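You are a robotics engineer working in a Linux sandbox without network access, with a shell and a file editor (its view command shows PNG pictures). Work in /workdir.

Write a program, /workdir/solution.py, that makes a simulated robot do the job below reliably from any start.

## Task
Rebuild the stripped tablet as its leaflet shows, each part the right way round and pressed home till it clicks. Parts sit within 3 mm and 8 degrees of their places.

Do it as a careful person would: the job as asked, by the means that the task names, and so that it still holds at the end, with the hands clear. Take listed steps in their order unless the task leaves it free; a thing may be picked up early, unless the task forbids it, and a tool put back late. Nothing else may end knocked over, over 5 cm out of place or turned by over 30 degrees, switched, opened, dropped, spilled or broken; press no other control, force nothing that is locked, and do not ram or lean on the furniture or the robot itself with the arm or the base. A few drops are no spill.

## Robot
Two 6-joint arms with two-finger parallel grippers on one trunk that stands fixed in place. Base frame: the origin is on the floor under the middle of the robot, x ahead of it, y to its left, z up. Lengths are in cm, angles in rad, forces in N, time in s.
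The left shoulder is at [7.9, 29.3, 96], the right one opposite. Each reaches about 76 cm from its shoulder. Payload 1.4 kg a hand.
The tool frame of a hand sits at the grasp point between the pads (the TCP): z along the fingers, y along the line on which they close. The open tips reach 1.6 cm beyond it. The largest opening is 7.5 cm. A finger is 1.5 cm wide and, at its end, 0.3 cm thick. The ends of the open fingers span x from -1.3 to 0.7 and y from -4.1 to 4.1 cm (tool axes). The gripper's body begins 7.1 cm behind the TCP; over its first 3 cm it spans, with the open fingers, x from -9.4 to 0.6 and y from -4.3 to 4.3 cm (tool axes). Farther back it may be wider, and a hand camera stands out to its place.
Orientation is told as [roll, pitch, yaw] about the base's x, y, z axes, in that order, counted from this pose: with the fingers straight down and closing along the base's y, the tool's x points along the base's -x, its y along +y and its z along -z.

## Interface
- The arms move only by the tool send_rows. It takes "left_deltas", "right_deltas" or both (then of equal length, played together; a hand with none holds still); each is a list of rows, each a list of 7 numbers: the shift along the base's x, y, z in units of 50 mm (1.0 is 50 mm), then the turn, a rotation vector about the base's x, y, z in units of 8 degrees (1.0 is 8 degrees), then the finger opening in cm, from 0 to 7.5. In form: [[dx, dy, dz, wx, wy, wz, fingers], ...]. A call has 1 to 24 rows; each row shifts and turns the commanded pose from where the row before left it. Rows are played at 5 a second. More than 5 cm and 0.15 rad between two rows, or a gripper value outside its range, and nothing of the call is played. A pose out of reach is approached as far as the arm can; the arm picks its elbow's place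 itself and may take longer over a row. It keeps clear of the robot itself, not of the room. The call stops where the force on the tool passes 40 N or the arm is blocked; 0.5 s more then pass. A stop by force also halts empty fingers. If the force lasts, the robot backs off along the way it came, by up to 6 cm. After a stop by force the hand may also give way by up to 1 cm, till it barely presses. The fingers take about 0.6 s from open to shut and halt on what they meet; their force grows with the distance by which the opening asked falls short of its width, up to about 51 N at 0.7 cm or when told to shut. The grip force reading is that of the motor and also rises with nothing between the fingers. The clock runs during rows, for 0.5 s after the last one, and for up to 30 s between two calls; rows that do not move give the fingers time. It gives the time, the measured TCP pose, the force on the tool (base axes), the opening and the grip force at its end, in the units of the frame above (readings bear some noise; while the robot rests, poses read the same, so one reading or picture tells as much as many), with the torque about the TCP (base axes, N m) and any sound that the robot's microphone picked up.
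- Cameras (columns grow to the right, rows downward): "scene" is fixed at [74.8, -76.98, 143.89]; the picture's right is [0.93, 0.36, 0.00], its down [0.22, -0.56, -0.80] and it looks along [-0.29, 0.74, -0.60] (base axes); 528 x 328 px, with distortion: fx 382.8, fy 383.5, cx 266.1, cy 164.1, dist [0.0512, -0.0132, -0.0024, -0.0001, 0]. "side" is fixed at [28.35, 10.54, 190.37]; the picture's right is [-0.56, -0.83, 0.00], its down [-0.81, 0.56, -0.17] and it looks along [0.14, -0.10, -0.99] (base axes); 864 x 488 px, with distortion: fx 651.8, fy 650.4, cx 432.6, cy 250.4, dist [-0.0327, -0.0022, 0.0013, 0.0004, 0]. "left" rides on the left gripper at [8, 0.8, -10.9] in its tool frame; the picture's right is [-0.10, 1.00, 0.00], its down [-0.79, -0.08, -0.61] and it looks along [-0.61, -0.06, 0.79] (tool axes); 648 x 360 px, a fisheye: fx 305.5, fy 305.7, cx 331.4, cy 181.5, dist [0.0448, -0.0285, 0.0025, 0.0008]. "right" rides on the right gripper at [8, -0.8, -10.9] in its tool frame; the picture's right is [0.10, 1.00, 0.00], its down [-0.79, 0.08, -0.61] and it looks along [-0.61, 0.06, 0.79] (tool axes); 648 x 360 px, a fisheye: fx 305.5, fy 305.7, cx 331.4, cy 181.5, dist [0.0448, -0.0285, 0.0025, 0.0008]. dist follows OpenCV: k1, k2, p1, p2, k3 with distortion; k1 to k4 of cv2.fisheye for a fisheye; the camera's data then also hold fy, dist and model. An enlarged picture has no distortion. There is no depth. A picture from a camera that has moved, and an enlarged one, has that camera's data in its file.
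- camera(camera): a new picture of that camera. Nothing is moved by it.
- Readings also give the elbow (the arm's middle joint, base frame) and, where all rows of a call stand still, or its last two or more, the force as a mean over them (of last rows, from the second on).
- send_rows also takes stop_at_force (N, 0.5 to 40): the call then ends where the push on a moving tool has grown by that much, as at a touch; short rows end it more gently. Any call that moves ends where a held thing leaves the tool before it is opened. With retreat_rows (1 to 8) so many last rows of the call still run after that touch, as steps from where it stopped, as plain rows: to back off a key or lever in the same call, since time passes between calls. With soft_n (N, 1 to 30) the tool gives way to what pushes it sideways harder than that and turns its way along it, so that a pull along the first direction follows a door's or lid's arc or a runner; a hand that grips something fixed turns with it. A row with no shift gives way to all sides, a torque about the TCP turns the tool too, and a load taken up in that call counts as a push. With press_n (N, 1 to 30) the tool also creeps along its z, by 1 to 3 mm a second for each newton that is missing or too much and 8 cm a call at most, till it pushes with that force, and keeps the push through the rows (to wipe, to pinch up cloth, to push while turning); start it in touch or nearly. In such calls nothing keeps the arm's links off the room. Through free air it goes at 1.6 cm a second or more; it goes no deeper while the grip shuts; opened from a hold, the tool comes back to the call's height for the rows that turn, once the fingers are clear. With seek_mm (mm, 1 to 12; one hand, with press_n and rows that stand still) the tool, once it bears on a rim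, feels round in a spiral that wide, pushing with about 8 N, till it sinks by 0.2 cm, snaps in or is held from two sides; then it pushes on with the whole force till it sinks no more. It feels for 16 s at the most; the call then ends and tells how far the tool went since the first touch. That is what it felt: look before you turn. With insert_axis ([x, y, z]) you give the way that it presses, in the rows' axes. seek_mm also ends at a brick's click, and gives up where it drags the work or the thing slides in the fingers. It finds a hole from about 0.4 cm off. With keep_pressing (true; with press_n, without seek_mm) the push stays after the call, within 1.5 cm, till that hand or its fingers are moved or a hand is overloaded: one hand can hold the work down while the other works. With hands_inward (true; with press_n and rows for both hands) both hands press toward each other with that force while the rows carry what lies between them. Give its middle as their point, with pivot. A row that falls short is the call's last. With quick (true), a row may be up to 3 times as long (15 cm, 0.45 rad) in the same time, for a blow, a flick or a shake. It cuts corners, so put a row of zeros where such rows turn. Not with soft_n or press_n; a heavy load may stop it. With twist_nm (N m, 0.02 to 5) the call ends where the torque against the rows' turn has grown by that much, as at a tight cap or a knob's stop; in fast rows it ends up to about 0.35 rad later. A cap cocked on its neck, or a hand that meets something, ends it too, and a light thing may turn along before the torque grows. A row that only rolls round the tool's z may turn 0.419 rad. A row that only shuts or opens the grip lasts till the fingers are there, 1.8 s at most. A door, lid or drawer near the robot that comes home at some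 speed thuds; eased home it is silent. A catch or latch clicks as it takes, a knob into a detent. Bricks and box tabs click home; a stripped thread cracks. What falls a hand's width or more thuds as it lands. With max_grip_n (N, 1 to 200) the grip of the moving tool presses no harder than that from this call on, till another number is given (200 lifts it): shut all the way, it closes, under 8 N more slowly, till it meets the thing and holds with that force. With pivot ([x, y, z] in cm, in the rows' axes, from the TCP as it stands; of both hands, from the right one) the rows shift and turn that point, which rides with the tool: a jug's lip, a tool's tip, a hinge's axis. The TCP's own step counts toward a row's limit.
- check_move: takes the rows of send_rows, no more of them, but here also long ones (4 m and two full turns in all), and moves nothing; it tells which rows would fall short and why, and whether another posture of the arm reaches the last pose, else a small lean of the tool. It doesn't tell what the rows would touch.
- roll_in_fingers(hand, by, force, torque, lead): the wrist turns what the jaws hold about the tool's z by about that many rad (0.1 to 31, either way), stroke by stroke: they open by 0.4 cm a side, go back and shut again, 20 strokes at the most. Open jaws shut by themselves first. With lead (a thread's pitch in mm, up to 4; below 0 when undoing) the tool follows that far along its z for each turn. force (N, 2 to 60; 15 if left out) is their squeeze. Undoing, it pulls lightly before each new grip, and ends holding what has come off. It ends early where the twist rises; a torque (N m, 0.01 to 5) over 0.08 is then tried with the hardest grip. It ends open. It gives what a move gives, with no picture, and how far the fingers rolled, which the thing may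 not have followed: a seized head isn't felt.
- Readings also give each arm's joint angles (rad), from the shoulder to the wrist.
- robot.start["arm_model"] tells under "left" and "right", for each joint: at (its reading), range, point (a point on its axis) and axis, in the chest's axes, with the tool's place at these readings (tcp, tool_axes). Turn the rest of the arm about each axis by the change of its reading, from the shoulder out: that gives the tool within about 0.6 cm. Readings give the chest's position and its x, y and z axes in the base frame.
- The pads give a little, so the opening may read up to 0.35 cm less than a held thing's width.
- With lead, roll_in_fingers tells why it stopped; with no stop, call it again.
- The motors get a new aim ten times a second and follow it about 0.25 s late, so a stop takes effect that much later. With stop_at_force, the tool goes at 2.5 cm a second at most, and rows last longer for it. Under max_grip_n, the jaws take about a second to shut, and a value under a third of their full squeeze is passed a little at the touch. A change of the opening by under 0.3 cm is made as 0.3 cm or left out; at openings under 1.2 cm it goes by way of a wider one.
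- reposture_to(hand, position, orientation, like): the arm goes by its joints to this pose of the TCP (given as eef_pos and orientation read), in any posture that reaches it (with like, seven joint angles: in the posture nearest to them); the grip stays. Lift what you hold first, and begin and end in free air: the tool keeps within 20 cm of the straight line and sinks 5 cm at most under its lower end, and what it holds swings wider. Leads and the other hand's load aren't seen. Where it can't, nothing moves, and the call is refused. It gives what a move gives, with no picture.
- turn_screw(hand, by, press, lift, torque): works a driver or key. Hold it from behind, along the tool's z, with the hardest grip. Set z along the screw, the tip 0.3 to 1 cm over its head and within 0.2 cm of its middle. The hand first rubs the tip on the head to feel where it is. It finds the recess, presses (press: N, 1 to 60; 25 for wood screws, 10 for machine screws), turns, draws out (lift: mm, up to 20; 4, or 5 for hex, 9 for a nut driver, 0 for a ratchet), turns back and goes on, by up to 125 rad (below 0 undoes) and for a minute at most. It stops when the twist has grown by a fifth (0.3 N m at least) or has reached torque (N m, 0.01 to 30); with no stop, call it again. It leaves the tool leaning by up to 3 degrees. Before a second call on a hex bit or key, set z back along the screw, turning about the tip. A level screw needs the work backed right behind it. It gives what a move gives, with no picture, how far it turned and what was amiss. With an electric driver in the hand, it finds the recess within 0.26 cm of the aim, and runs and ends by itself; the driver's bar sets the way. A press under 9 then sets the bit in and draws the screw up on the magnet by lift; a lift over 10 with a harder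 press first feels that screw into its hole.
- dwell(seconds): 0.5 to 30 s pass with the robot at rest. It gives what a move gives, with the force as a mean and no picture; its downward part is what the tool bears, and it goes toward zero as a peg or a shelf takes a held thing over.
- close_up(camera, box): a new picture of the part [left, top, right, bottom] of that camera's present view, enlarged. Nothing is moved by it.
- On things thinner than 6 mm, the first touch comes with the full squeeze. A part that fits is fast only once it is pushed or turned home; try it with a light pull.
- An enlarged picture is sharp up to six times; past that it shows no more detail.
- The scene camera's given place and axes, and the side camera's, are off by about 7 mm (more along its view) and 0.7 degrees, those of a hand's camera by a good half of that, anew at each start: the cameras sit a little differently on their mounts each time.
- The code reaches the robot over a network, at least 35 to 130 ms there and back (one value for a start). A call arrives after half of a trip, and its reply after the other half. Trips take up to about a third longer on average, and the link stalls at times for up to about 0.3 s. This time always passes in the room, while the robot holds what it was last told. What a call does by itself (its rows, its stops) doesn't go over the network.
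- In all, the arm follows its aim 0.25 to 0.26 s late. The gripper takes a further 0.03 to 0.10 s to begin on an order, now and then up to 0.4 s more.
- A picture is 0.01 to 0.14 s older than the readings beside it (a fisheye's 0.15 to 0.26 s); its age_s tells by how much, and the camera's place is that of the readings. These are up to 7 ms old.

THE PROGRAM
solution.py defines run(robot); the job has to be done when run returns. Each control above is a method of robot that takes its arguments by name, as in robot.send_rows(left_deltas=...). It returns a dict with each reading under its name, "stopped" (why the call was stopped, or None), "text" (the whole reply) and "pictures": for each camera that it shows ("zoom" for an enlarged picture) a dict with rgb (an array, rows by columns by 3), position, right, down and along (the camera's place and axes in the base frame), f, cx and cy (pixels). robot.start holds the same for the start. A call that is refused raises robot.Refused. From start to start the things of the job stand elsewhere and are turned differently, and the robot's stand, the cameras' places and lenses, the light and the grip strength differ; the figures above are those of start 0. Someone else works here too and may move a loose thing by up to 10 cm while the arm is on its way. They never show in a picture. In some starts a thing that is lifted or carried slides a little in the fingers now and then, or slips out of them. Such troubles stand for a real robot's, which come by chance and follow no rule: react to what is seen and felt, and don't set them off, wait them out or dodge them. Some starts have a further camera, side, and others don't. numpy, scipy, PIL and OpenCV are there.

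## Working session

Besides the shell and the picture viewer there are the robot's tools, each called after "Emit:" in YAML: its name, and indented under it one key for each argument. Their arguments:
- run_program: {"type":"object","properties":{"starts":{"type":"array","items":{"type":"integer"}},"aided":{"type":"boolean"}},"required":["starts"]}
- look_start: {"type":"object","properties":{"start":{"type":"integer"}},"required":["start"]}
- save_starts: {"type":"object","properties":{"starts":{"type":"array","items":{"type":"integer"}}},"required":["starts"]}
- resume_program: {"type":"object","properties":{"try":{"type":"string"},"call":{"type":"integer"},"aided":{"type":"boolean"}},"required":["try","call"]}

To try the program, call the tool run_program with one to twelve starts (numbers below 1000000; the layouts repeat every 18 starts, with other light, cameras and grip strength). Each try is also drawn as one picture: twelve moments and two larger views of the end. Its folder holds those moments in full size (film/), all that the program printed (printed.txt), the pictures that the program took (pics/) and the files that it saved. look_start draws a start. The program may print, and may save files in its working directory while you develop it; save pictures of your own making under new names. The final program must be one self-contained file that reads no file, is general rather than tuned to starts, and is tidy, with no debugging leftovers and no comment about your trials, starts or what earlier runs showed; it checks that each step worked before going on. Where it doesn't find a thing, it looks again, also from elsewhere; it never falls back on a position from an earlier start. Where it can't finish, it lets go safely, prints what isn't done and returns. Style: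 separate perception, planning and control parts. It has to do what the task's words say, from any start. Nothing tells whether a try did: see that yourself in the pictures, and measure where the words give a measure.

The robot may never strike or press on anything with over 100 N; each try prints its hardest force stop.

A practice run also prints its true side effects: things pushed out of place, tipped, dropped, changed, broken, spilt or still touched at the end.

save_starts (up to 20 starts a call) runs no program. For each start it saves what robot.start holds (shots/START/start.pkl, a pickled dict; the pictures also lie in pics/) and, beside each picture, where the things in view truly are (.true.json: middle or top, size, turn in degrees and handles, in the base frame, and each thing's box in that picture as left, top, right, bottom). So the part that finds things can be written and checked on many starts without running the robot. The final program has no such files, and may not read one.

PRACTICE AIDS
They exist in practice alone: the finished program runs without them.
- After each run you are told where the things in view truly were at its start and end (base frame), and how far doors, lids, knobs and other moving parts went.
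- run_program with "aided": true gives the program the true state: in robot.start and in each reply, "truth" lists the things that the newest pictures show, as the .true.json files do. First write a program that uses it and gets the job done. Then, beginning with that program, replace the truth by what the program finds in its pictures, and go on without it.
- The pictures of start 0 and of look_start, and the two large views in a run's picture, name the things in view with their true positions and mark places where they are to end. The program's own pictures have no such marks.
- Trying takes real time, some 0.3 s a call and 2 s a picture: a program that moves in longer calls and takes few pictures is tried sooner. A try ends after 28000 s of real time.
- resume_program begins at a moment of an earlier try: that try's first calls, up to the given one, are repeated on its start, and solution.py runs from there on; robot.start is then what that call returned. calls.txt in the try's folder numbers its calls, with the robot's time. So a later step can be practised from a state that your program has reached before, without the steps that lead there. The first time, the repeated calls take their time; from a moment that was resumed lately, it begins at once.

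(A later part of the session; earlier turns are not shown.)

```bash
cd /workdir && cat src/20_vision.py
```

```text
# ============================================================================
# Perception
# ============================================================================
# Bodies are (model, pose) pairs. Everything here works in the camera's frame
# unless a camera pose is passed along.

class Picture:
    """A picture with its lens. `hidden` marks pixels that the fingers cover."""

    def __init__(self, data):
        self.rgb = np.asarray(data["rgb"]).astype(np.float32)
        self.shape = self.rgb.shape[:2]
        self.f = np.array([data["f"], data.get("fy", data["f"])], float)
        self.c = np.array([data["cx"], data["cy"]], float)
        self.lens = data.get("model")
        self.dist = np.array(data["dist"], float) if self.lens else None
        axes = np.c_[data["right"], data["down"], data["along"]]
        self.told = pose(data["position"], Rotation.from_matrix(axes).as_matrix())
        self.hidden = np.zeros(self.shape, bool)
        self._levels = {}

    def project(self, points):
        points = np.asarray(points, float)
        xy = points[..., :2] / np.maximum(points[..., 2:], 0.5)
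        r2 = (xy ** 2).sum(-1, keepdims=True)
        if self.lens == "fisheye":
            r = np.sqrt(r2) + 1e-9
            a = np.arctan(r)
            xy = xy * a * np.polyval(np.r_[self.dist[3::-1], 1], np.minimum(a, 1.25) ** 2) / r
        elif self.lens:
            k1, k2, p1, p2, k3 = self.dist
            r2, x, y = np.minimum(r2, 1.5), xy[..., :1], xy[..., 1:]
            xy = xy * np.polyval([k3, k2, k1, 1], r2) + np.concatenate(
                [2 * p1 * x * y + p2 * (r2 + 2 * x * x), p1 * (r2 + 2 * y * y) + 2 * p2 * x * y], -1)
        return xy * self.f + self.c

    def shows(self, uv, margin=0):
        """Which pixels lie in the picture and clear of the fingers."""
        h, w = self.shape
        u, v = uv[..., 0], uv[..., 1]
        inside = (u >= margin) & (v >= margin) & (u < w - 1 - margin) & (v < h - 1 - margin)
        return inside & ~self.hidden[np.clip(v, 0, h - 1).astype(int), np.clip(u, 0, w - 1).astype(int)]

    def blurred(self, scale):
        if scale not in self._levels:
            self._levels[scale] = cv2.GaussianBlur(self.rgb, (0, 0), 0.8 * scale)
        return self._levels[scale]

    def pattern(self):
        """The pixels at which the colour changes sharply."""
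        fine = self.blurred(1)
        change = np.linalg.norm(cv2.morphologyEx(fine, cv2.MORPH_GRADIENT, np.ones((3, 3))), axis=2)
        return change > 4 * np.median(change) + 0.03 * np.linalg.norm(fine, axis=2)


def sample(image, uv, interpolation=cv2.INTER_LINEAR):
    """The image's values at an array of pixel places."""
    grid = uv.reshape(len(uv), -1, 2).astype(np.float32)
    out = cv2.remap(image, grid, None, interpolation, borderMode=cv2.BORDER_REPLICATE)
    return out.reshape(uv.shape[:-1] + image.shape[2:])


def facing(model, T):
    """A body as the camera sees it: from below it shows its bare underside."""
    return (model, T) if inv(T)[2, 3] > 0.2 else (model.underside, T @ pose(rot=turn((0, np.pi, 0))))


def render(picture, bodies, project=None, shape=None):
    """Paint bodies from the lowest up, by default as the picture would show them. Returns colours
    and, per pixel, the number of the face that shows: 2 * block for a top, one more for a side."""
    project, shape = project or picture.project, shape or picture.shape
    bodies = [facing(*body) for body in bodies]
    colours = np.empty(shape + (3,), np.float32)
    colours[:] = MAT
    faces = np.full(shape, -1, np.float32)
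    firsts = np.cumsum([0] + [len(model.blocks) for model, _ in bodies])

    def paint(uv, colour, light, face):
        outline = np.round(np.clip(uv, -4000, 4000) * 16).astype(np.int32)
        cv2.fillConvexPoly(colours, outline, [light * value for value in colour], shift=4)
        cv2.fillConvexPoly(faces, outline, float(face), shift=4)

    up = min(bodies, key=lambda body: body[0].level)[1][:3, 2]
    for k in np.argsort([up @ T[:3, 3] + model.level for model, T in bodies], kind="stable"):
        model, T = bodies[k]
        shade = 0.45 * (picture.told[2, :3] @ T[:3, 2]) ** 2
        for index, b in enumerate(model.blocks, firsts[k]):
            n = len(b.outline)
            points = apply(T, np.c_[np.r_[b.outline, b.foot], np.repeat([b.z1, b.z0], n)])
            if points[:, 2].max() < 1:
                continue
            uv = project(points)
            if (uv.max(0) < 0).any() or (uv.min(0) > shape[::-1]).any():
                continue
            if b.z1 > b.z0:
                paint(cv2.convexHull(uv.astype(np.float32))[:, 0], b.colour, 1 - shade, 2 * index + 1)
            paint(uv[:n], b.colour, 0.55 + shade, 2 * index)
    return colours, faces


def edge_points(model, T):
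    """A body's edges as rows of point, tangent, face and whether it is shiny,
    with the two upright edges that bound a part as the camera sees it."""
    rows = np.c_[model.points, model.tangents, 2 * model.owner + model.lower, model.shiny]
    if model.level == 0:
        index = int(np.argmax([np.ptp(b.outline, axis=0).prod() * (b.z1 - b.z0) for b in model.blocks]))
        b, eye = model.blocks[index], complex(*inv(T)[:2, 3])
        bearings = np.angle(1 - b.outline @ (1, 1j) / eye)
        rows = np.vstack([rows] + [(*b.outline[corner], z, 0, 0, way, 2 * index + 1, b.shiny)
                                   for corner, way in ((bearings.argmin(), 1), (bearings.argmax(), -1))
                                   for z in np.arange(b.z0 + 0.08, b.z1 - 0.05, 0.08)])
    return np.c_[apply(T, rows[:, :3]), rows[:, 3:6] @ T[:3, :3].T, rows[:, 6:]]


Edges = namedtuple("Edges", "points normals places strength")
Fit = namedtuple("Fit", "pose score count covariance evidence")


def find_edges(picture, group, context, scale, reach):
    """Where the picture shows the edges that the group's bodies should make.

    For each visible edge point, up to three places along its normal (as
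    normal . pixel) at which the colour changes in the expected way."""
    shape = tuple(int(np.ceil(n / scale)) for n in picture.shape)
    colours, faces = render(picture, group + context, lambda p: picture.project(p) / scale, shape)
    parts, first = [], 0
    for model, T in (facing(*body) for body in group):
        per_point = 0.1 * picture.f[0] / max(np.linalg.norm(T[:3, 3]), 8.0)
        rows = edge_points(model, T)[::max(1, int(round(3.5 * scale / per_point)))]
        rows[:, 6] += 2 * first
        parts.append(rows)
        first += len(model.blocks)
    rows = np.vstack(parts)
    uv = picture.project(rows[:, :3])
    keep = (rows[:, 2] > 2) & picture.shows(uv, 2 * scale)
    rows, uv = rows[keep], uv[keep]
    if len(rows) < 4:
        return None
    along = unit(picture.project(rows[:, :3] + 0.01 * rows[:, 3:6]) - uv)
    normals = np.c_[-along[:, 1], along[:, 0]]
    probe = uv[:, None] / scale + normals[:, None] * np.array([-1.2, 1.9])[:, None]
    face, colour = sample(faces, probe, cv2.INTER_NEAREST), sample(colours, probe, cv2.INTER_NEAREST)
    change = colour[:, 1] - colour[:, 0]
    contrast = np.linalg.norm(change, axis=1)
    any_sign = (face[:, 1] < 0) | (rows[:, 7] > 0)
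    own = (face[:, 0] == rows[:, 6]) | (face[:, 0] == rows[:, 6] + 1) & (rows[:, 6] % 2 == 0)
    keep = own & (face[:, 1] != face[:, 0]) & (any_sign | (contrast > 38))
    keep &= picture.shows(uv + 3 * scale * normals) & picture.shows(uv - 3 * scale * normals)
    if keep.sum() < 4:
        return None
    rows, uv, along, normals, change, any_sign = (a[keep] for a in (rows, uv, along, normals, change, any_sign))

    offsets = np.arange(-reach - 2, reach + 3) * scale
    grid = (uv[:, None, None] + normals[:, None, None] * offsets[:, None, None]
            + along[:, None, None] * (np.array([-1.3, 0, 1.3]) * scale)[:, None])
    profile = sample(picture.blurred(scale), grid).mean(2)
    slope = profile[:, 2:] - profile[:, :-2]
    size = np.linalg.norm(slope, axis=2)
    agree = (slope * unit(change)[:, None]).sum(2)
    response = np.where(any_sign[:, None], size, np.maximum(agree, 0))
    left, mid, right = response[:, :-2], response[:, 1:-1], response[:, 2:]
    peak = (mid > left) & (mid >= right) & (mid > 9) & (mid > 0.55 * size[:, 1:-1])
    peak &= mid > 0.25 * mid.max(1, keepdims=True)
    shift = 0.5 * (left - right) / np.minimum(left - 2 * mid + right, -1e-6)
    best = np.argsort(-mid * peak, axis=1)[:, :3]
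    places = np.take_along_axis(offsets[2:-2] + shift * scale, best, 1) + (uv * normals).sum(1)[:, None]
    strength = np.take_along_axis(np.minimum(mid / 30, 1) * peak, best, 1)
    return Edges(rows[:, :3], normals, places, strength)


def fit(picture, group, pivot, sigma, context=(), slack=0.3, start=None, riders=()):
    """Move a rigid group of bodies till its edges lie on the picture's.

    The group's poses are given relative to the frame `pivot`, whose expected
    pose in the camera's frame is known to `sigma` (three shifts and three
    turns in that frame). `slack` is how far off the first guess may look, in
    cm. `context` stays put and `riders` move along; both may hide edges. The
    result holds the fitted pivot, the share of edges that matched, their number,
    the remaining uncertainty, and how many more distinct edges matched than missed."""
    T = pivot if start is None else start
    prior = np.diag(1 / np.square(sigma))
    pixels = slack * picture.f[0] / np.linalg.norm((T @ group[0][1])[:3, 3])
    scales = [s for s in (8, 4, 2) if pixels > 3 * s]
    stages = [(s, 7, 4.0) for s in scales] + [(1, 7, 3.0), (1, 4, 1.2)]
    for scale, reach, width in stages:
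        edges = find_edges(picture, [(m, T @ P) for m, P in group],
                           [*context, *((m, T @ P) for m, P in riders)], scale, reach)
        if edges is None:
            return Fit(T, 0.0, 0, np.diag(np.square(sigma)), 0)
        local = apply(inv(T), edges.points)
        for tolerance in np.geomspace(width, 0.9, 6) * scale:
            points = apply(T, local)
            uv = picture.project(points)
            gaps = edges.places - (uv * edges.normals).sum(1)[:, None]
            weights = edges.strength / (1 + (gaps / tolerance) ** 2) ** 2
            choice = weights.argmax(1)[:, None]
            gap, weight = np.take_along_axis(gaps, choice, 1)[:, 0], np.take_along_axis(weights, choice, 1)[:, 0]
            pull = np.stack([((picture.project(points + 0.01 * axis) - uv) * edges.normals).sum(1) / 0.01
                             for axis in T[:3, :3].T], 1)
            J = np.c_[pull, np.cross(local, pull)]
            weight = weight / (1.5 * scale) ** 2
            information = J.T @ (J * weight[:, None]) + prior
            T = T @ step(np.linalg.solve(information, J.T @ (weight * gap) - prior @ unstep(inv(pivot) @ T)))
    hit = ((np.abs(gaps) < 1.5) & (edges.strength > 0)).any(1)
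    distinct = len(np.unique(uv[hit] // 5, axis=0))
    return Fit(T, hit.mean(), int(hit.sum()), np.linalg.inv(information), distinct * (2 - 1 / max(hit.mean(), 0.55)))


def edge_field(rgb, floor):
    """Colour gradients of about unit length, with hue weighed above brightness."""
    log = np.log(cv2.GaussianBlur(rgb, (0, 0), 1.0) + 25)
    channels = cv2.transform(log, np.array([[0.33, 0.34, 0.33], [1.4, -1.4, 0], [0.6, 0.6, -1.2]]))
    gx, gy = (cv2.Sobel(channels, cv2.CV_32F, dx, 1 - dx, scale=1 / 8) for dx in (1, 0))
    size = np.sqrt((gx ** 2 + gy ** 2).sum(2, keepdims=True) + floor ** 2)
    return gx / size, gy / size


def unsigned(gx, gy):
    """An edge field's directions with their angles doubled, so that either contrast counts alike."""
    return np.dstack([(gx ** 2 - gy ** 2).sum(2), 2 * (gx * gy).sum(2)])


def search(picture, camera, group, centre, reach, yaws, density, count=3, on_mat=True, ignore=False):
    """Likely poses of a level group within `reach` of `centre` (its frame's place in the
    base frame), best first, as (score, pose). `ignore` marks pixels that don't count."""
    radius = max(model.radius + np.linalg.norm(P[:2, 3]) for model, P in group) + 3 / density
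    model, P = group[0]
    plane = centre[2] + P[2, 3] + model.blocks[0].z1
    eye, view = camera[:3, 3], inv(camera)
    half, span = int(radius * density) + 1, int(reach * density) + 1
    axis = np.arange(-half - span, half + span + 1) / density
    ground = np.stack(np.broadcast_arrays(centre[0] + axis[:, None], centre[1] + axis, plane), -1)
    points = apply(view, ground)
    uv = picture.project(points)
    seen = picture.shows(uv) & (points[..., 2] > 2)
    if not seen.any():
        return []
    shrink = picture.f[0] / np.median(np.linalg.norm(points[seen], axis=1)) / density
    top = sample(picture.blurred(max(1, int(0.5 * shrink))), uv)
    seen = cv2.erode(seen.astype(np.float32), np.ones((5, 5)))
    seen *= 1 - 0.8 * sample(np.zeros(picture.shape, np.float32) + ignore, uv)
    field = edge_field(top, 0.025)
    field = [g * seen[..., None] for g in (*field, unsigned(*field))]

    def onto_plane(points):
        rays = points @ camera[:3, :3].T
        spot = eye[:2] + rays[:, :2] * (plane - eye[2]) / np.minimum(rays[:, 2:], -0.1)
        return ((spot - centre[:2]) * density + half)[:, ::-1] * 2 + 0.5

    found, size = [], 2 * half + 1
    for yaw in yaws:
        T = view @ flat(*centre, yaw)
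        colours, faces = render(picture, [(m, T @ P) for m, P in group], onto_plane, (2 * size, 2 * size))
        template = edge_field(cv2.resize(colours, (size, size), interpolation=cv2.INTER_AREA), 0.04)
        if not on_mat:      # on unknown ground the outline may have any contrast
            inside = cv2.resize((faces >= 0).astype(np.float32), (size, size), interpolation=cv2.INTER_AREA)
            outline = unsigned(*edge_field(np.dstack([60 + 120 * inside] * 3), 0.08))
            template = [g * cv2.erode(inside, np.ones((5, 5)))[..., None] for g in template] + [outline]
        energy = sum((g ** 2).sum(2) for g in template)
        match = sum(cv2.matchTemplate(a, b, cv2.TM_CCORR) for a, b in zip(field, template))
        match /= cv2.matchTemplate(seen, energy, cv2.TM_CCORR) + 0.25 * energy.sum()
        for _ in range(min(count, 4)):
            i, j = np.unravel_index(match.argmax(), match.shape)
            found.append((1.25 * match[i, j], flat(centre[0] + (i - span) / density,
                                                   centre[1] + (j - span) / density, centre[2], yaw)))
            cv2.circle(match, (int(j), int(i)), int(0.4 * half) + 1, -1.0, -1)
    found.sort(key=lambda item: -item[0])
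    distinct = []
    for score, T in found:
        if all(apart(T, U) > 0.4 * radius or abs(wrap(yaw_of(T) - yaw_of(U))) > 0.6 for _, U in distinct):
            distinct.append((score, T))
        if len(distinct) == count:
            break
    return distinct


def outlines(picture, bodies):
    """The pixels on and next to the edges of some bodies."""
    faces, kernel = render(picture, bodies)[1], np.ones((7, 7))
    return cv2.dilate(faces, kernel) != cv2.erode(faces, kernel)


def likeness(picture, model, T):
    """How well the colours on a body's upturned faces match the picture's, from 0 to 1."""
    model, T = facing(model, T)
    colours, faces = render(picture, [(model, T)])
    faces[picture.hidden] = -1
    sides = (0, 1) if abs(picture.told[2, :3] @ T[:3, 2]) < 0.8 else (0,)
    ratios, areas = [], []
    matt = {b.colour for b in model.blocks if b.z1 > b.z0 or not b.shiny}
    for colour, side in itertools.product(sorted(matt), sides):
        where = np.isin(faces, [2 * k + side for k, b in enumerate(model.blocks) if b.colour == colour])
        if where.sum() >= 12:
            ratios.append(np.log((np.median(picture.rgb[where], 0) + 30) / (colours[where][0] + 30)))
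            areas.append(where.sum())
    if not ratios:
        return 0.0
    ratios, weights = np.array(ratios), np.power(areas, 0.25)
    light = ratios.mean(1)
    tint = np.linalg.norm(ratios - light[:, None], axis=1)
    light -= np.clip(np.average(light, weights=weights), -0.35, 0.35)
    return float(np.exp(-np.average((tint / 0.3) ** 2 + (light / 0.5) ** 2, weights=weights)))


def clutter(picture, model, T):
    """The share of a body's bare faces, its underside and flanks, on which the picture shows a pattern."""
    shown, T = facing(model, T)
    faces, kernel = render(picture, [(shown, T)])[1], np.ones((7, 7))
    inner = (faces >= 0) & (cv2.dilate(faces, kernel) == cv2.erode(faces, kernel)) & ~picture.hidden
    bare = inner & ((faces % 2 == 1) | (shown is not model))
    return (picture.pattern & bare).sum() / (inner.sum() + 30)


# The hand's frame has the tool's axes and lies midway between the fingertips,
# at the corner that faces the camera. FINGER holds one finger's corners in it.
HAND = pose((0.5, 0, 1.6))
FINGER_END = 0.95       # width of a finger's flat end
FINGER_ROUNDING = 0.11  # how far that end lies beyond the outline that the camera sees
FINGER = np.array([(x, y, z) for z, near, far, thick in ((0.05, 0.06, -1.0, 0.33), (-8.7, 0.3, -9.9, 2.5))
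                   for x in (near, far) for y in (-0.04, thick)])
PALM = np.array(list(itertools.product((0.3, -10.0), (-6.5, 6.5), (-8.5, -12.0))))


def hide_hand(picture, mount, width):
    """Mark what the fingers and the palm cover, for a camera at `mount` in the hand."""
    mask = np.zeros(picture.shape, np.uint8)
    for corners in ((FINGER + (0, width / 2, 0)) * (1, side, 1) for side in (-1, 1)):
        paint_hull(mask, picture, apply(inv(mount), corners))
    paint_hull(mask, picture, apply(inv(mount), PALM))
    picture.hidden = cv2.dilate(mask, np.ones((5, 5))) > 0


def paint_hull(mask, picture, corners):
    share = np.linspace(0, 1, 5)[:, None, None, None]
    points = (share * corners[:, None] + (1 - share) * corners).reshape(-1, 3)
    uv = np.clip(picture.project(points), -3000, 3000).astype(np.int32)
    cv2.fillConvexPoly(mask, cv2.convexHull(uv), 1)


def find_fingertips(pictures, mount, width):
    """The camera's true place in the hand, from pictures of the open fingers over
    different ground: only the fingers are dark in all of them. None if they don't show."""
    picture = pictures[0]
    bright = cv2.GaussianBlur(np.max([p.rgb[..., 1] for p in pictures], 0), (0, 0), 0.7)
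    rays = []
    for side in (-1, 1):
        tip = picture.project(apply(inv(mount), (0, side * width / 2, 0)))
        for reach, up in ((90, 1), (40, 4)):
            corner = tip.round().astype(int) - reach
            patch = cv2.getRectSubPix(bright, (2 * reach + 1,) * 2, (corner + reach).tolist())
            patch = cv2.resize(patch, None, fx=up, fy=up, interpolation=cv2.INTER_CUBIC)
            low, high = np.percentile(patch, (2, 60))
            _, labels = cv2.connectedComponents((patch < (low + high) / 2).astype(np.uint8))
            if high < 1.5 * low or not labels[-1].any():
                return None
            finger = labels == np.bincount(labels[-1][labels[-1] > 0]).argmax()
            top = np.flatnonzero(finger.any(1))[0]
            rows = np.arange(top + 7 * up, top + 21 * up)
            if top == 0 or rows[-1] >= len(finger):
                return None
            inner = [np.flatnonzero(finger[row])[0 if side > 0 else -1] - 0.5 * side for row in rows]
            tip = np.array([np.polyval(np.polyfit(rows, inner, 1), top) + 0.5, top]) / up - 0.5 + corner
        rays.append(mount[:3, :3] @ np.r_[(tip - picture.c) / picture.f, 1])
    depths = np.linalg.lstsq(np.c_[-rays[0], rays[1]], (0, width, 0), rcond=None)[0]
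    place = -(depths[0] * rays[0] + depths[1] * rays[1]) / 2 - (0, 0, FINGER_ROUNDING)
    skew = np.linalg.norm(depths[1] * rays[1] - depths[0] * rays[0] - (0, width, 0))
    return pose(place, mount[:3, :3]) if np.linalg.norm(place - mount[:3, 3]) < 2.5 and skew < 0.15 else None


class Anchor:
    """The frame of something that mostly stays put: a first guess of its pose, and
    how far off that may be, which grows whenever the thing may have been pushed."""

    SIGMA = np.array((1.5, 1.5, 0.1, 0.001, 0.001, 0.05))

    def __init__(self, guess):
        self.pose, self.variance = guess, 1.0

    def jolt(self, distance):
        self.variance += (distance / self.SIGMA[0]) ** 2


class Belief:
    """How far a hand truly lies from where its motors read it.

    A Gaussian process over the sightings of anchors: steady offsets of the joints,
    the hand and the base, a part that changes with posture, a part that drifts
    from look to look, and the error of each anchor's own guess."""

    JOINT, HAND, BASE = (0.01, 0.01, 0.015, 0.02, 0.02, 0.04), (0.4,) * 3 + (0.04,) * 3, (0.3,) * 3 + (0.005,) * 3
    POSTURE, DRIFT = np.repeat([0.3, 0.008], 3), np.repeat([0.08, 0.004], 3)
    MEMORY = 60

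    def __init__(self, chain):
        self.chain, self.sightings, self.looks = chain, [], 0

    def _describe(self, q, anchor):
        hand = self.chain.forward(q) @ HAND
        steady = np.hstack([self.chain.jacobian(q) * self.JOINT,
                            np.kron(np.eye(2), hand[:3, :3]) * self.HAND, np.diag(self.BASE)])
        own = np.eye(6)
        own[:3, 3:] = np.cross(np.eye(3), hand[:3, 3] - anchor.pose[:3, 3]).T
        return q, self.looks, anchor, anchor.variance, steady, own * anchor.SIGMA

    def _kernel(self, these, those):
        q, t, anchor, variance, steady, own = zip(*these)
        q2, t2, anchor2, variance2, steady2, own2 = zip(*those)
        distance = np.linalg.norm(np.array(q)[:, None] - np.array(q2), axis=2)
        later = np.abs(np.subtract.outer(t, t2))
        same = np.array([[a is b for b in anchor2] for a in anchor]) * np.minimum.outer(variance, variance2)
        return (np.vstack(steady) @ np.vstack(steady2).T
                + np.kron(same, np.ones((6, 6))) * (np.vstack(own) @ np.vstack(own2).T)
                + np.kron(np.exp(-distance ** 2 / 0.5), np.diag(self.POSTURE ** 2))
                + np.kron(np.exp(-later / 3 - distance / 0.4), np.diag(self.DRIFT ** 2)))

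    def note(self, q, anchor, hand, covariance):
        """At the joint angles q the hand was seen at `hand`, taking the anchor's guess as true."""
        self.looks += 1
        read = self.chain.forward(q) @ HAND
        error = np.r_[hand[:3, 3] - read[:3, 3], rotvec(hand[:3, :3] @ read[:3, :3].T)]
        if len(self.sightings) >= self.MEMORY:
            angles = np.array([s[0][0] for s in self.sightings])
            gaps = np.linalg.norm(angles[:, None] - angles, axis=2) + np.tril(np.full((len(angles),) * 2, 9.0))
            del self.sightings[gaps[:-10].min(1).argmin()]
        self.sightings.append((self._describe(q, anchor), error, covariance))
        inputs, errors, noises = zip(*self.sightings)
        self.precision = np.linalg.inv(self._kernel(inputs, inputs) + block_diag(*noises))
        self.weights = self.precision @ np.concatenate(errors)

    def knows(self, anchor):
        return any(inputs[2] is anchor for inputs, _, _ in self.sightings)

    def error(self, q, anchor):
        if not self.sightings:
            return np.zeros(6)
        return self._kernel([self._describe(q, anchor)], [s[0] for s in self.sightings]) @ self.weights

    def doubt(self, q, anchor):
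        """The standard deviation that is left in the error."""
        this = [self._describe(q, anchor)]
        covariance = self._kernel(this, this)
        if self.sightings:
            cross = self._kernel(this, [s[0] for s in self.sightings])
            covariance -= cross @ self.precision @ cross.T
        return np.sqrt(np.abs(np.diag(covariance)) + self.DRIFT ** 2)

    def hand(self, q, anchor):
        error, read = self.error(q, anchor), self.chain.forward(q) @ HAND
        return pose(read[:3, 3] + error[:3], turn(error[3:]) @ read[:3, :3])

    def tool(self, hand, anchor, rounds=3, q=None):
        """The tool pose that the motors read when the hand is at a pose, or that they
        would read if the error stayed as it is at the angles q."""
        tool = hand @ inv(HAND)
        for _ in range(rounds if q is None else 1):
            error = self.error(self.chain.inverse(tool)[0] if q is None else q, anchor)
            tool = pose(hand[:3, 3] - error[:3], turn(-error[3:]) @ hand[:3, :3]) @ inv(HAND)
        return tool

    def joints(self, hand, anchor):
        return self.chain.solve(self.tool(hand, anchor))
```

```bash
cd /workdir && cat src/25_scene.py src/30_kinematics.py
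```

```text
def spread(model):
    """The search's pixels per cm and step of yaw that suit a model's size."""
    density = np.clip(12 / np.sqrt(model.radius), 2.0, 12.0)
    return density, 2.2 / (model.radius * density)


def misfit(model, A, B):
    """How far a model's corners lie from each other at two poses, along B's x or y at the most."""
    return np.abs(apply(inv(B) @ A, model.corners) - model.corners)[:, :2].max()


def attitudes(kind):
    """The ways, other than upright, in which a fallen part may come to lie, as turns about its middle."""
    model, turns = MODELS[kind], [(0, np.pi, 0)]
    for angle in np.arange(0, SYMMETRY.get(kind, 2 * np.pi) - 0.001, np.pi / 2):
        axis = np.array([np.cos(angle), np.sin(angle), 0])
        if np.abs(axis[1::-1]) @ model.size[:2] < 3.7:
            turns += [axis * np.radians(degrees) for degrees in (45, 90, 140)]
    return [pose(rot=turn(spin)) @ pose(-model.middle) for spin in turns]


class Thing:
    """A model at a pose in an anchor's frame; while a hand holds it, in that hand's frame."""

    def __init__(self, kind, anchor, local=np.eye(4), firm=True):
        self.kind, self.model = kind, MODELS[kind]
        self.anchor, self.local, self.holder = anchor, local, None
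        self.grasped = None     # its pose in the hand when it was taken, or after it last slid
        self.firm = firm        # it lies level at a known height
        self.fixed = False      # it has clicked home
        self.lost = False       # it has to be looked for, starting where it was
        self.drags = 0

    @property
    def pose(self):
        return (self.holder.hand(self.anchor) if self.holder else self.anchor.pose) @ self.local

    @property
    def riding(self):
        """Whether it lies firmly on the shell or the tray that carries its anchor."""
        return self.firm and not self.holder and self.local[2, 3] > -0.1

    @property
    def toppled(self):
        return tilt_of(self.pose) > 0.6

    @property
    def top(self):
        return apply(self.pose, self.model.skin)[:, 2].max()

    def rest(self, anchor, T, firm):
        self.anchor, self.local, self.holder = anchor, inv(anchor.pose) @ T, None
        self.firm, self.lost = firm, False


class Scene:
    """Everything found so far, kept up to date from the hands' pictures."""

    def __init__(self):
        self.things, self.bases = [], {}
        self.mat = None         # the shell's pose as it was found

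    def add(self, *arguments):
        self.things.append(Thing(*arguments))
        return self.things[-1]

    def add_base(self, name, T):
        """The shell, or a tray with the parts that belong on its pedestals."""
        self.bases[name] = self.add(name, Anchor(T))
        if name == "shell":
            self.mat = T
        for kind, x, y in TRAYS.get(name, []):
            if kind != "battery":
                self.add(kind, self.bases[name].anchor, flat(x, y, PEDESTAL))

    def move_anchor(self, anchor, T):
        """The shell or a tray has been moved with what rides on it; what lies beside it stays."""
        T = levelled(T, anchor.pose[2, 3])
        for thing in self.things:
            if thing.anchor is anchor and not thing.riding and not thing.holder:
                thing.local = inv(T) @ thing.pose
        anchor.pose = T
        anchor.jolt(1.0)

    def first(self, kind):
        return next(thing for thing in self.things if thing.kind == kind)

    def nearest_anchor(self, T):
        def distance(base):
            return np.linalg.norm(np.maximum(np.abs((inv(base.pose) @ T)[:2, 3]) - base.model.size[:2] / 2, 0))
        return min(self.bases.values(), key=distance).anchor

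    def lying(self, skip=()):
        return [t for t in self.things if not t.holder and not t.lost and t not in skip]

    def off_mat(self, points, margin=0):
        return (np.abs(apply(inv(self.mat), points)[:, :2] - MAT_MIDDLE) - margin > MAT_HALF).any(1)

    def ground(self, points, skip=(), overhead=True):
        """The height of whatever is topmost at each point, with or without what juts out overhead."""
        heights = MAT_TOP - MAT_THICKNESS * self.off_mat(points)
        for thing in self.lying(skip):
            T = thing.pose
            if np.linalg.norm(points[:, :2] - T[:2, 3], axis=1).min() < thing.model.radius + 0.5:
                local = apply(inv(T), points)
                tops = points[:, 2] + thing.model.height(local) - local[:, 2]
                heights = np.maximum(heights, tops * (overhead | (local[:, 2] > -0.25) | (thing.model.level < 0)))
        return heights

    def under(self, model, T, skip=(), margin=0.0):
        """The ground's heights over a model's footprint, widened by a margin."""
        x, y = (np.linspace(-half, half, int(half / 0.2) + 3) for half in model.size[:2] / 2 + margin)
        return self.ground(apply(T, np.stack(np.broadcast_arrays(x[:, None], y, 0), -1).reshape(-1, 3)), skip)

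    def ceiling(self, points, margin):
        """The top of the tallest thing that comes within a margin of each point, as seen from above."""
        heights = np.full(len(points), MAT_TOP)
        for thing in self.lying():
            frame = inv(levelled(thing.pose))
            outline, local = apply(frame @ thing.pose, thing.model.skin)[:, :2], apply(frame, points)[:, :2]
            near = ((local > outline.min(0) - margin) & (local < outline.max(0) + margin)).all(1)
            heights[near] = np.maximum(heights[near], thing.top)
        return heights

    def clearance(self, thing, T):
        """How high over the ground a thing would be at a pose. What only touches its flanks doesn't count."""
        points = apply(T, thing.model.skin)
        inward = (apply(T, thing.model.middle) - points) * (1, 1, 0)
        drawn = points + inward * np.minimum(1, 0.2 / (np.linalg.norm(inward, axis=1, keepdims=True) + 1e-9))
        return (points[:, 2] - self.ground(drawn, [thing], False)).min()

    def unrest(self, thing, T):
        """How far a thing's middle would sink if it tipped a little from a pose."""
        middle = pose(apply(T, thing.model.middle))
        tips = [middle @ pose(rot=turn(angle * np.array([np.cos(way), np.sin(way), 0]))) @ inv(middle) @ T
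                for angle in (0.25, 0.6) for way in yaw_of(T) + np.arange(4) * np.pi / 2]
        return max(0, max(self.clearance(thing, U) for U in tips) - self.clearance(thing, T))

    def settle(self, thing, T, camera, span):
        """A pose moved along a camera's line of sight, by up to `span` in height, till the thing touches the ground."""
        rises = np.arange(-span, span, 0.1)
        gaps = np.array([self.clearance(thing, at_height(T, camera, T[2, 3] + rise)) for rise in rises])
        best = np.argmin(np.maximum(np.abs(gaps), 0.05) + 0.03 * np.abs(rises))
        return at_height(T, camera, T[2, 3] + rises[best] - np.clip(gaps[best], -0.1, 0.1))

    def balanced(self, thing, T):
        """Whether the ground bears a level thing on all sides of its middle."""
        reach = 0.12 * thing.model.size[:2]
        under = self.ground(apply(T, np.c_[rounded(0, 0, *2 * reach), np.zeros(4)]), [thing])
        return under.min() > T[2, 3] - 0.04

    # -- looking

    def bodies(self, arm, camera, skip):
        """The known things but those to skip, in the camera's frame."""
        return [(t.model, inv(arm.mount) @ t.local if t.holder is arm else inv(camera) @ t.pose)
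                for t in self.things if not t.lost and t not in skip]

    def sight(self, arm, picture, anchor, skip=(), reach=0.0, limit=2.5):
        """Tell the arm where it is from the things that ride on an anchor, searching for them
        within `reach` if need be. False if they don't show; a setback if they have moved by over `limit`."""
        members = [t for t in self.lying(skip) if t.anchor is anchor and t.riding]
        if not members:
            return False
        believed, doubt = arm.hand(anchor), arm.belief.doubt(arm.q, anchor)
        camera, pivot = believed @ arm.mount, flat(*believed[:3, 3])
        group = [(t.model, inv(pivot) @ t.pose) for t in members]
        held = [t for t in self.things if t.holder is arm]
        context = [(t.model, inv(arm.mount) @ t.local) for t in held]
        riders = [(m, inv(pivot) @ camera @ T) for m, T in self.bodies(arm, camera, members + held)]

        def match(guess, sigma, slack, start=None):
            return fit(picture, group, guess, sigma, context, slack, start, riders)

        def guesses():
            yield inv(camera) @ pivot
            yaws = yaw_of(anchor.pose) + np.linspace(-0.32, 0.32, 9)
            for rise in (0, 1.2, -1.2, 2.4, -2.4)[:(reach > 0) * (5 if doubt[2] > 0.4 else 1)]:
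                centre = anchor.pose[:3, 3] + (0, 0, rise)
                for _, T in search(picture, camera, [(t.model, t.local) for t in members], centre, reach, yaws, 3, count=2):
                    yield inv(camera) @ T @ inv(anchor.pose) @ pivot

        best = match(inv(camera) @ pivot, 2 * doubt, 0.1 if doubt[:3].max() < 0.15 else 0.5)
        if best.score < 0.8 and doubt[:3].max() < 0.15:
            best = max(best, match(inv(camera) @ pivot, 2 * doubt, 0.5), key=lambda r: r.score)
        if best.score < 0.75 and (best.count > 200 * best.score or doubt[0] > 0.8):
            loose = np.maximum(3 * doubt, (2, 2, 0.3, 0.015, 0.015, 0.1))
            for guess in guesses():
                result = match(guess, loose, 0.3, match(guess, loose, 1.4).pose)
                if result.score > max(0.55, best.score + 0.08) and result.count > max(250, best.count):
                    best = result
                if best.score > 0.62:
                    break
        TRACE("sight", arm, picture, [(m, best.pose @ P) for m, P in group], context + [(m, best.pose @ P) for m, P in riders], best)  # DEV
        if best.score < 0.55 or best.count < 100 or best.score * best.count < 95:
            return False
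        hand = pivot @ inv(best.pose) @ inv(arm.mount)
        jump = apart(hand, believed)
        LOG("   JUMP", unstep(inv(believed) @ hand), doubt) if jump > 3 * doubt[:2].max() else 0  # DEV
        if arm.belief.knows(anchor) and jump + 8 * abs(yaw_of(hand @ inv(believed))) > limit:
            self.move_anchor(anchor, believed @ inv(hand) @ anchor.pose)
            raise Setback("the shell or a tray has moved")
        if jump > 3 * doubt[:2].max():
            anchor.jolt(jump)
        arm.belief.note(arm.q, anchor, hand, 4 * best.covariance + np.diag(np.repeat([0.005, 0.0005], 3) ** 2))
        return True

    def measure(self, arm, picture, thing, expected, sigma, slack):
        """Fit a thing that is expected at a pose in its anchor's frame, or in the hand that
        holds it. The result's pose is in that same frame."""
        camera = arm.camera(thing.anchor)
        frame = inv(arm.mount) if thing.holder is arm else inv(camera) @ thing.anchor.pose
        context = self.bodies(arm, camera, [thing])
        pivot = expected if thing.holder else levelled(expected)
        result = fit(picture, [(thing.model, inv(pivot) @ expected)], frame @ pivot, sigma, context, slack)
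        T = result.pose @ inv(pivot) @ expected
        TRACE("measure " + thing.kind, arm, picture, [(thing.model, T)], context, result)  # DEV
        quality = result.score * min(1.0, result.count / 25, 4 * likeness(picture, thing.model, T))
        return result._replace(pose=inv(frame) @ T, score=quality)

    def track(self, arm, picture, thing, grounded):
        """Fit a lying thing near where it was. `grounded` tells that the picture also shows where
        the ground is. Returns the fit's quality, its pose in the anchor's frame and whether it is firm."""
        def attempt(local, firm, height, tilt, reaches=((0.35, 0.1), (1.2, 0.3))):
            best = None
            for slack, spin in reaches:
                result = self.measure(arm, picture, thing, local, (slack, slack, height, tilt, tilt, spin), slack)
                best = result if best is None or result.score > best.score else best
                if best.score > 0.7:
                    break
            return best.score, levelled(best.pose, local[2, 3]) if firm else best.pose, firm

        if grounded and thing.firm:
            return attempt(thing.local, True, 0.03, 0.006)
        score, local, _ = attempt(thing.local, False, 0.3, 0.06)
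        if not grounded or thing.kind == "cover":
            return score, local, thing.firm
        frame, camera = thing.anchor.pose, arm.camera(thing.anchor)
        resting = inv(frame) @ self.settle(thing, frame @ local, camera, 0.8)
        options = [(0, (score, local, False)), (0.06, attempt(resting, False, 0.05, 0.06, [(0.2, 0.1)]))]
        if tilt_of(local) < 0.3:
            T = self.settle(thing, frame @ levelled(local), camera, 0.8)
            if self.balanced(thing, T):
                options.append((0.1, attempt(inv(frame) @ T, True, 0.03, 0.006, [(0.3, 0.1)])))
        return max(options, key=lambda option: option[0] + option[1][0])[1]

    def hunt(self, picture, camera, thing, centre, reach, toppled=True):
        """Where a lost thing may be within reach of a place, the likeliest first, as (quality, pose).
        If it doesn't show upright, it is looked for in the ways in which it may have toppled."""
        model, period = thing.model, SYMMETRY.get(thing.kind, 2 * np.pi)
        density, stride = spread(model)
        known = outlines(picture, [(t.model, inv(camera) @ t.pose) for t in self.lying()])

        def roughs(attitude, period, count):
            yaws = np.linspace(0, period, int(period / stride) + 1, endpoint=False)
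            middle = np.r_[centre[:2], MAT_TOP + 0.8]
            return [(score, T @ attitude) for score, T in
                    search(picture, camera, [(model, attitude)], middle, reach, yaws, density, count, False, known)]

        def judge(rough, tilt, flips):
            guess = inv(camera) @ self.settle(thing, rough, camera, 1.6)
            about = pose(apply(guess, model.middle), camera[:3, :3].T)
            fits = [(fit(picture, [(model, P)], about, (1, 1, 0.2, tilt, tilt, 0.2), slack=2 / density), P)
                    for P in (inv(about) @ guess @ flat(0, 0, 0, flip) for flip in flips)]
            result, P = max(fits, key=lambda item: item[0].evidence)
            seen = result.pose @ P
            uv = picture.project(apply(seen, model.points[~model.lower])).astype(int)
            shown = picture.shows(uv)
            novelty = 1 - known[tuple(uv[shown].T[::-1])].sum() / len(uv)
            T = camera @ seen
            quality = result.score ** (1 + (facing(model, seen)[0] is not model)) * likeness(picture, model, seen) ** 0.3
            quality *= 1 - min(0.5, 2 * clutter(picture, model, seen))
            quality *= np.prod(np.minimum(1, (result.count / 40, 0.55 + novelty, 1.5 * shown.mean())))
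            TRACE("hunt %s q=%.2f" % (thing.kind, quality), None, picture, [(model, seen)], [], result) if quality > 0.2 else 0  # DEV
            if any(apart(t.pose, T) < max(1.2, 0.6 * model.radius) and t.kind == thing.kind for t in self.lying()) or self.off_mat(T[None, :3, 3], 7):
                quality = 0.0
            weight = result.evidence ** 0.3 * (1 + 0.1 * (T[:3, 2] @ thing.pose[:3, 2] > 0.85))
            if toppled and quality > 0.4:
                weight *= 1 - min(0.25, self.unrest(thing, self.settle(thing, T, camera, 0.5)))
            return quality, weight, T @ flat(0, 0, 0, period * np.round(yaw_of(inv(T) @ thing.pose) / period))

        flips = (0, np.pi)[:1 + (period > 4)]
        found = [judge(T, 0.07, flips) for _, T in roughs(pose(-model.middle), period, 8)]
        if toppled and thing.kind != "cover" and all(quality < 0.8 for quality, _, _ in found):
            others = [item for attitude in attitudes(thing.kind) for item in roughs(attitude, 2 * np.pi, 3)]
            found += [judge(T, 0.2, flips) for _, T in sorted(others, key=lambda item: -item[0])[:16]]
        found.sort(key=lambda item: -item[0] * item[1])
        return [(quality, T) for quality, _, T in found if quality > 0.4]


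# ============================================================================
# Planning
# ============================================================================

JOINTS = [0, 1, 3, 4, 5, 6]     # the six real joints among the seven readings
DOWN = np.diag([-1.0, 1.0, -1.0])   # the tool's axes with the fingers straight down
OPEN = 7.5                      # the fingers' widest opening
STIFFNESS = np.array([8000, 8000, 8000, 1000, 1000, 1000.0])    # of the joints, in N cm per radian
SIGHT_LINE = np.array([-0.41, 0, 0.91])     # through the middle of the close view, in the hand's axes


class Chain:
    """One arm: a turning base, three joints in its plane, and two at the wrist."""

    def __init__(self, start, side):
        model = start["arm_model"][side]
        chest = pose(start["chest position"], np.array(start["chest axes"]).T)
        self.limits = np.array(model["range"])[JOINTS]
        self.points = apply(chest, np.array(model["point"])[JOINTS])
        self.axes = unit(np.array(model["axis"])[JOINTS] @ chest[:3, :3].T)
        self.tool = chest @ pose(model["tcp"], Rotation.from_matrix(np.array(model["tool_axes"]).T).as_matrix())
        self.tool, self.points, self.axes = self.frames(-np.array(model["at"])[JOINTS])
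        self.wrist = np.array([self.points[5, 0], self.points[4, 1], self.points[4, 2]])

    def frames(self, q):
        """The tool's pose and every joint's point and axis at the angles q."""
        T, points, axes = np.eye(4), [], []
        for point, axis, angle in zip(self.points, self.axes, q):
            points.append(apply(T, point))
            axes.append(T[:3, :3] @ axis)
            R = turn(axis * angle)
            T = T @ pose(point - R @ point, R)
        return T @ self.tool, np.array(points), np.array(axes)

    def forward(self, q):
        return self.frames(q)[0]

    def jacobian(self, q):
        """Shift of the TCP and turn of the tool (base axes) per radian of each joint."""
        T, points, axes = self.frames(q)
        return np.vstack([np.cross(axes, T[:3, 3] - points).T, axes.T])

    def lever(self, q, point):
        """Shift of a point that rides with the tool, per radian of each joint."""
        _, points, axes = self.frames(q)
        return np.cross(axes, point - points).T

    def inverse(self, T):
        """Joint angles for a tool pose, and the room left to the nearest limit:
        cm of stretch, or tenths of a radian at a joint. Below zero it is out of reach."""
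        base, shoulder, elbow, forearm = self.points[:4]
        wrist = apply(T @ inv(self.tool), self.wrist)
        azimuth = np.arctan2(wrist[1] - base[1], wrist[0] - base[0])
        plane = turn((0, 0, -azimuth))
        z = plane @ T[:3, 2]
        lean = np.arctan2(z[0], z[2]) % (2 * np.pi)
        span = (plane @ (wrist - base) + base - shoulder
                - (self.wrist[2] - forearm[2]) * np.array([np.sin(lean), 0, np.cos(lean)]))[[0, 2]]
        upper, lower = (elbow - shoulder)[[0, 2]], (forearm - elbow)[[0, 2]]
        a, b, c = (np.linalg.norm(v) for v in (upper, lower, span))
        bend = np.arccos(np.clip((c * c - a * a - b * b) / (2 * a * b), -1, 1))
        q = np.zeros(6)
        q[0] = azimuth * self.axes[0, 2]
        q[1] = np.arctan2(*span) - np.arctan2(b * np.sin(bend), a + b * np.cos(bend))
        q[2] = bend - np.arctan2(*lower)
        q[3] = lean - q[1] - q[2]
        q[4] = np.arccos(np.clip(z[1] * self.tool[1, 2], -1, 1))
        R = turn((0, 0, azimuth)) @ turn((0, lean, 0)) @ turn(self.axes[4] * q[4])
        q[5] = rotvec(R.T @ T[:3, :3] @ self.tool[:3, :3].T) @ self.axes[5]
        margins = np.minimum(q - self.limits[:, 0], self.limits[:, 1] - q)
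        return q, min(a + b - c, 10 * margins.min())

    def solve(self, T):
        """Joint angles that match a pose within reach exactly."""
        q = self.inverse(T)[0]
        for _ in range(2):
            now = self.forward(q)
            error = np.r_[T[:3, 3] - now[:3, 3], rotvec(T[:3, :3] @ now[:3, :3].T)]
            q = q + np.clip(np.linalg.lstsq(self.jacobian(q), error, rcond=1e-5)[0], -0.01, 0.01)
        return q
```

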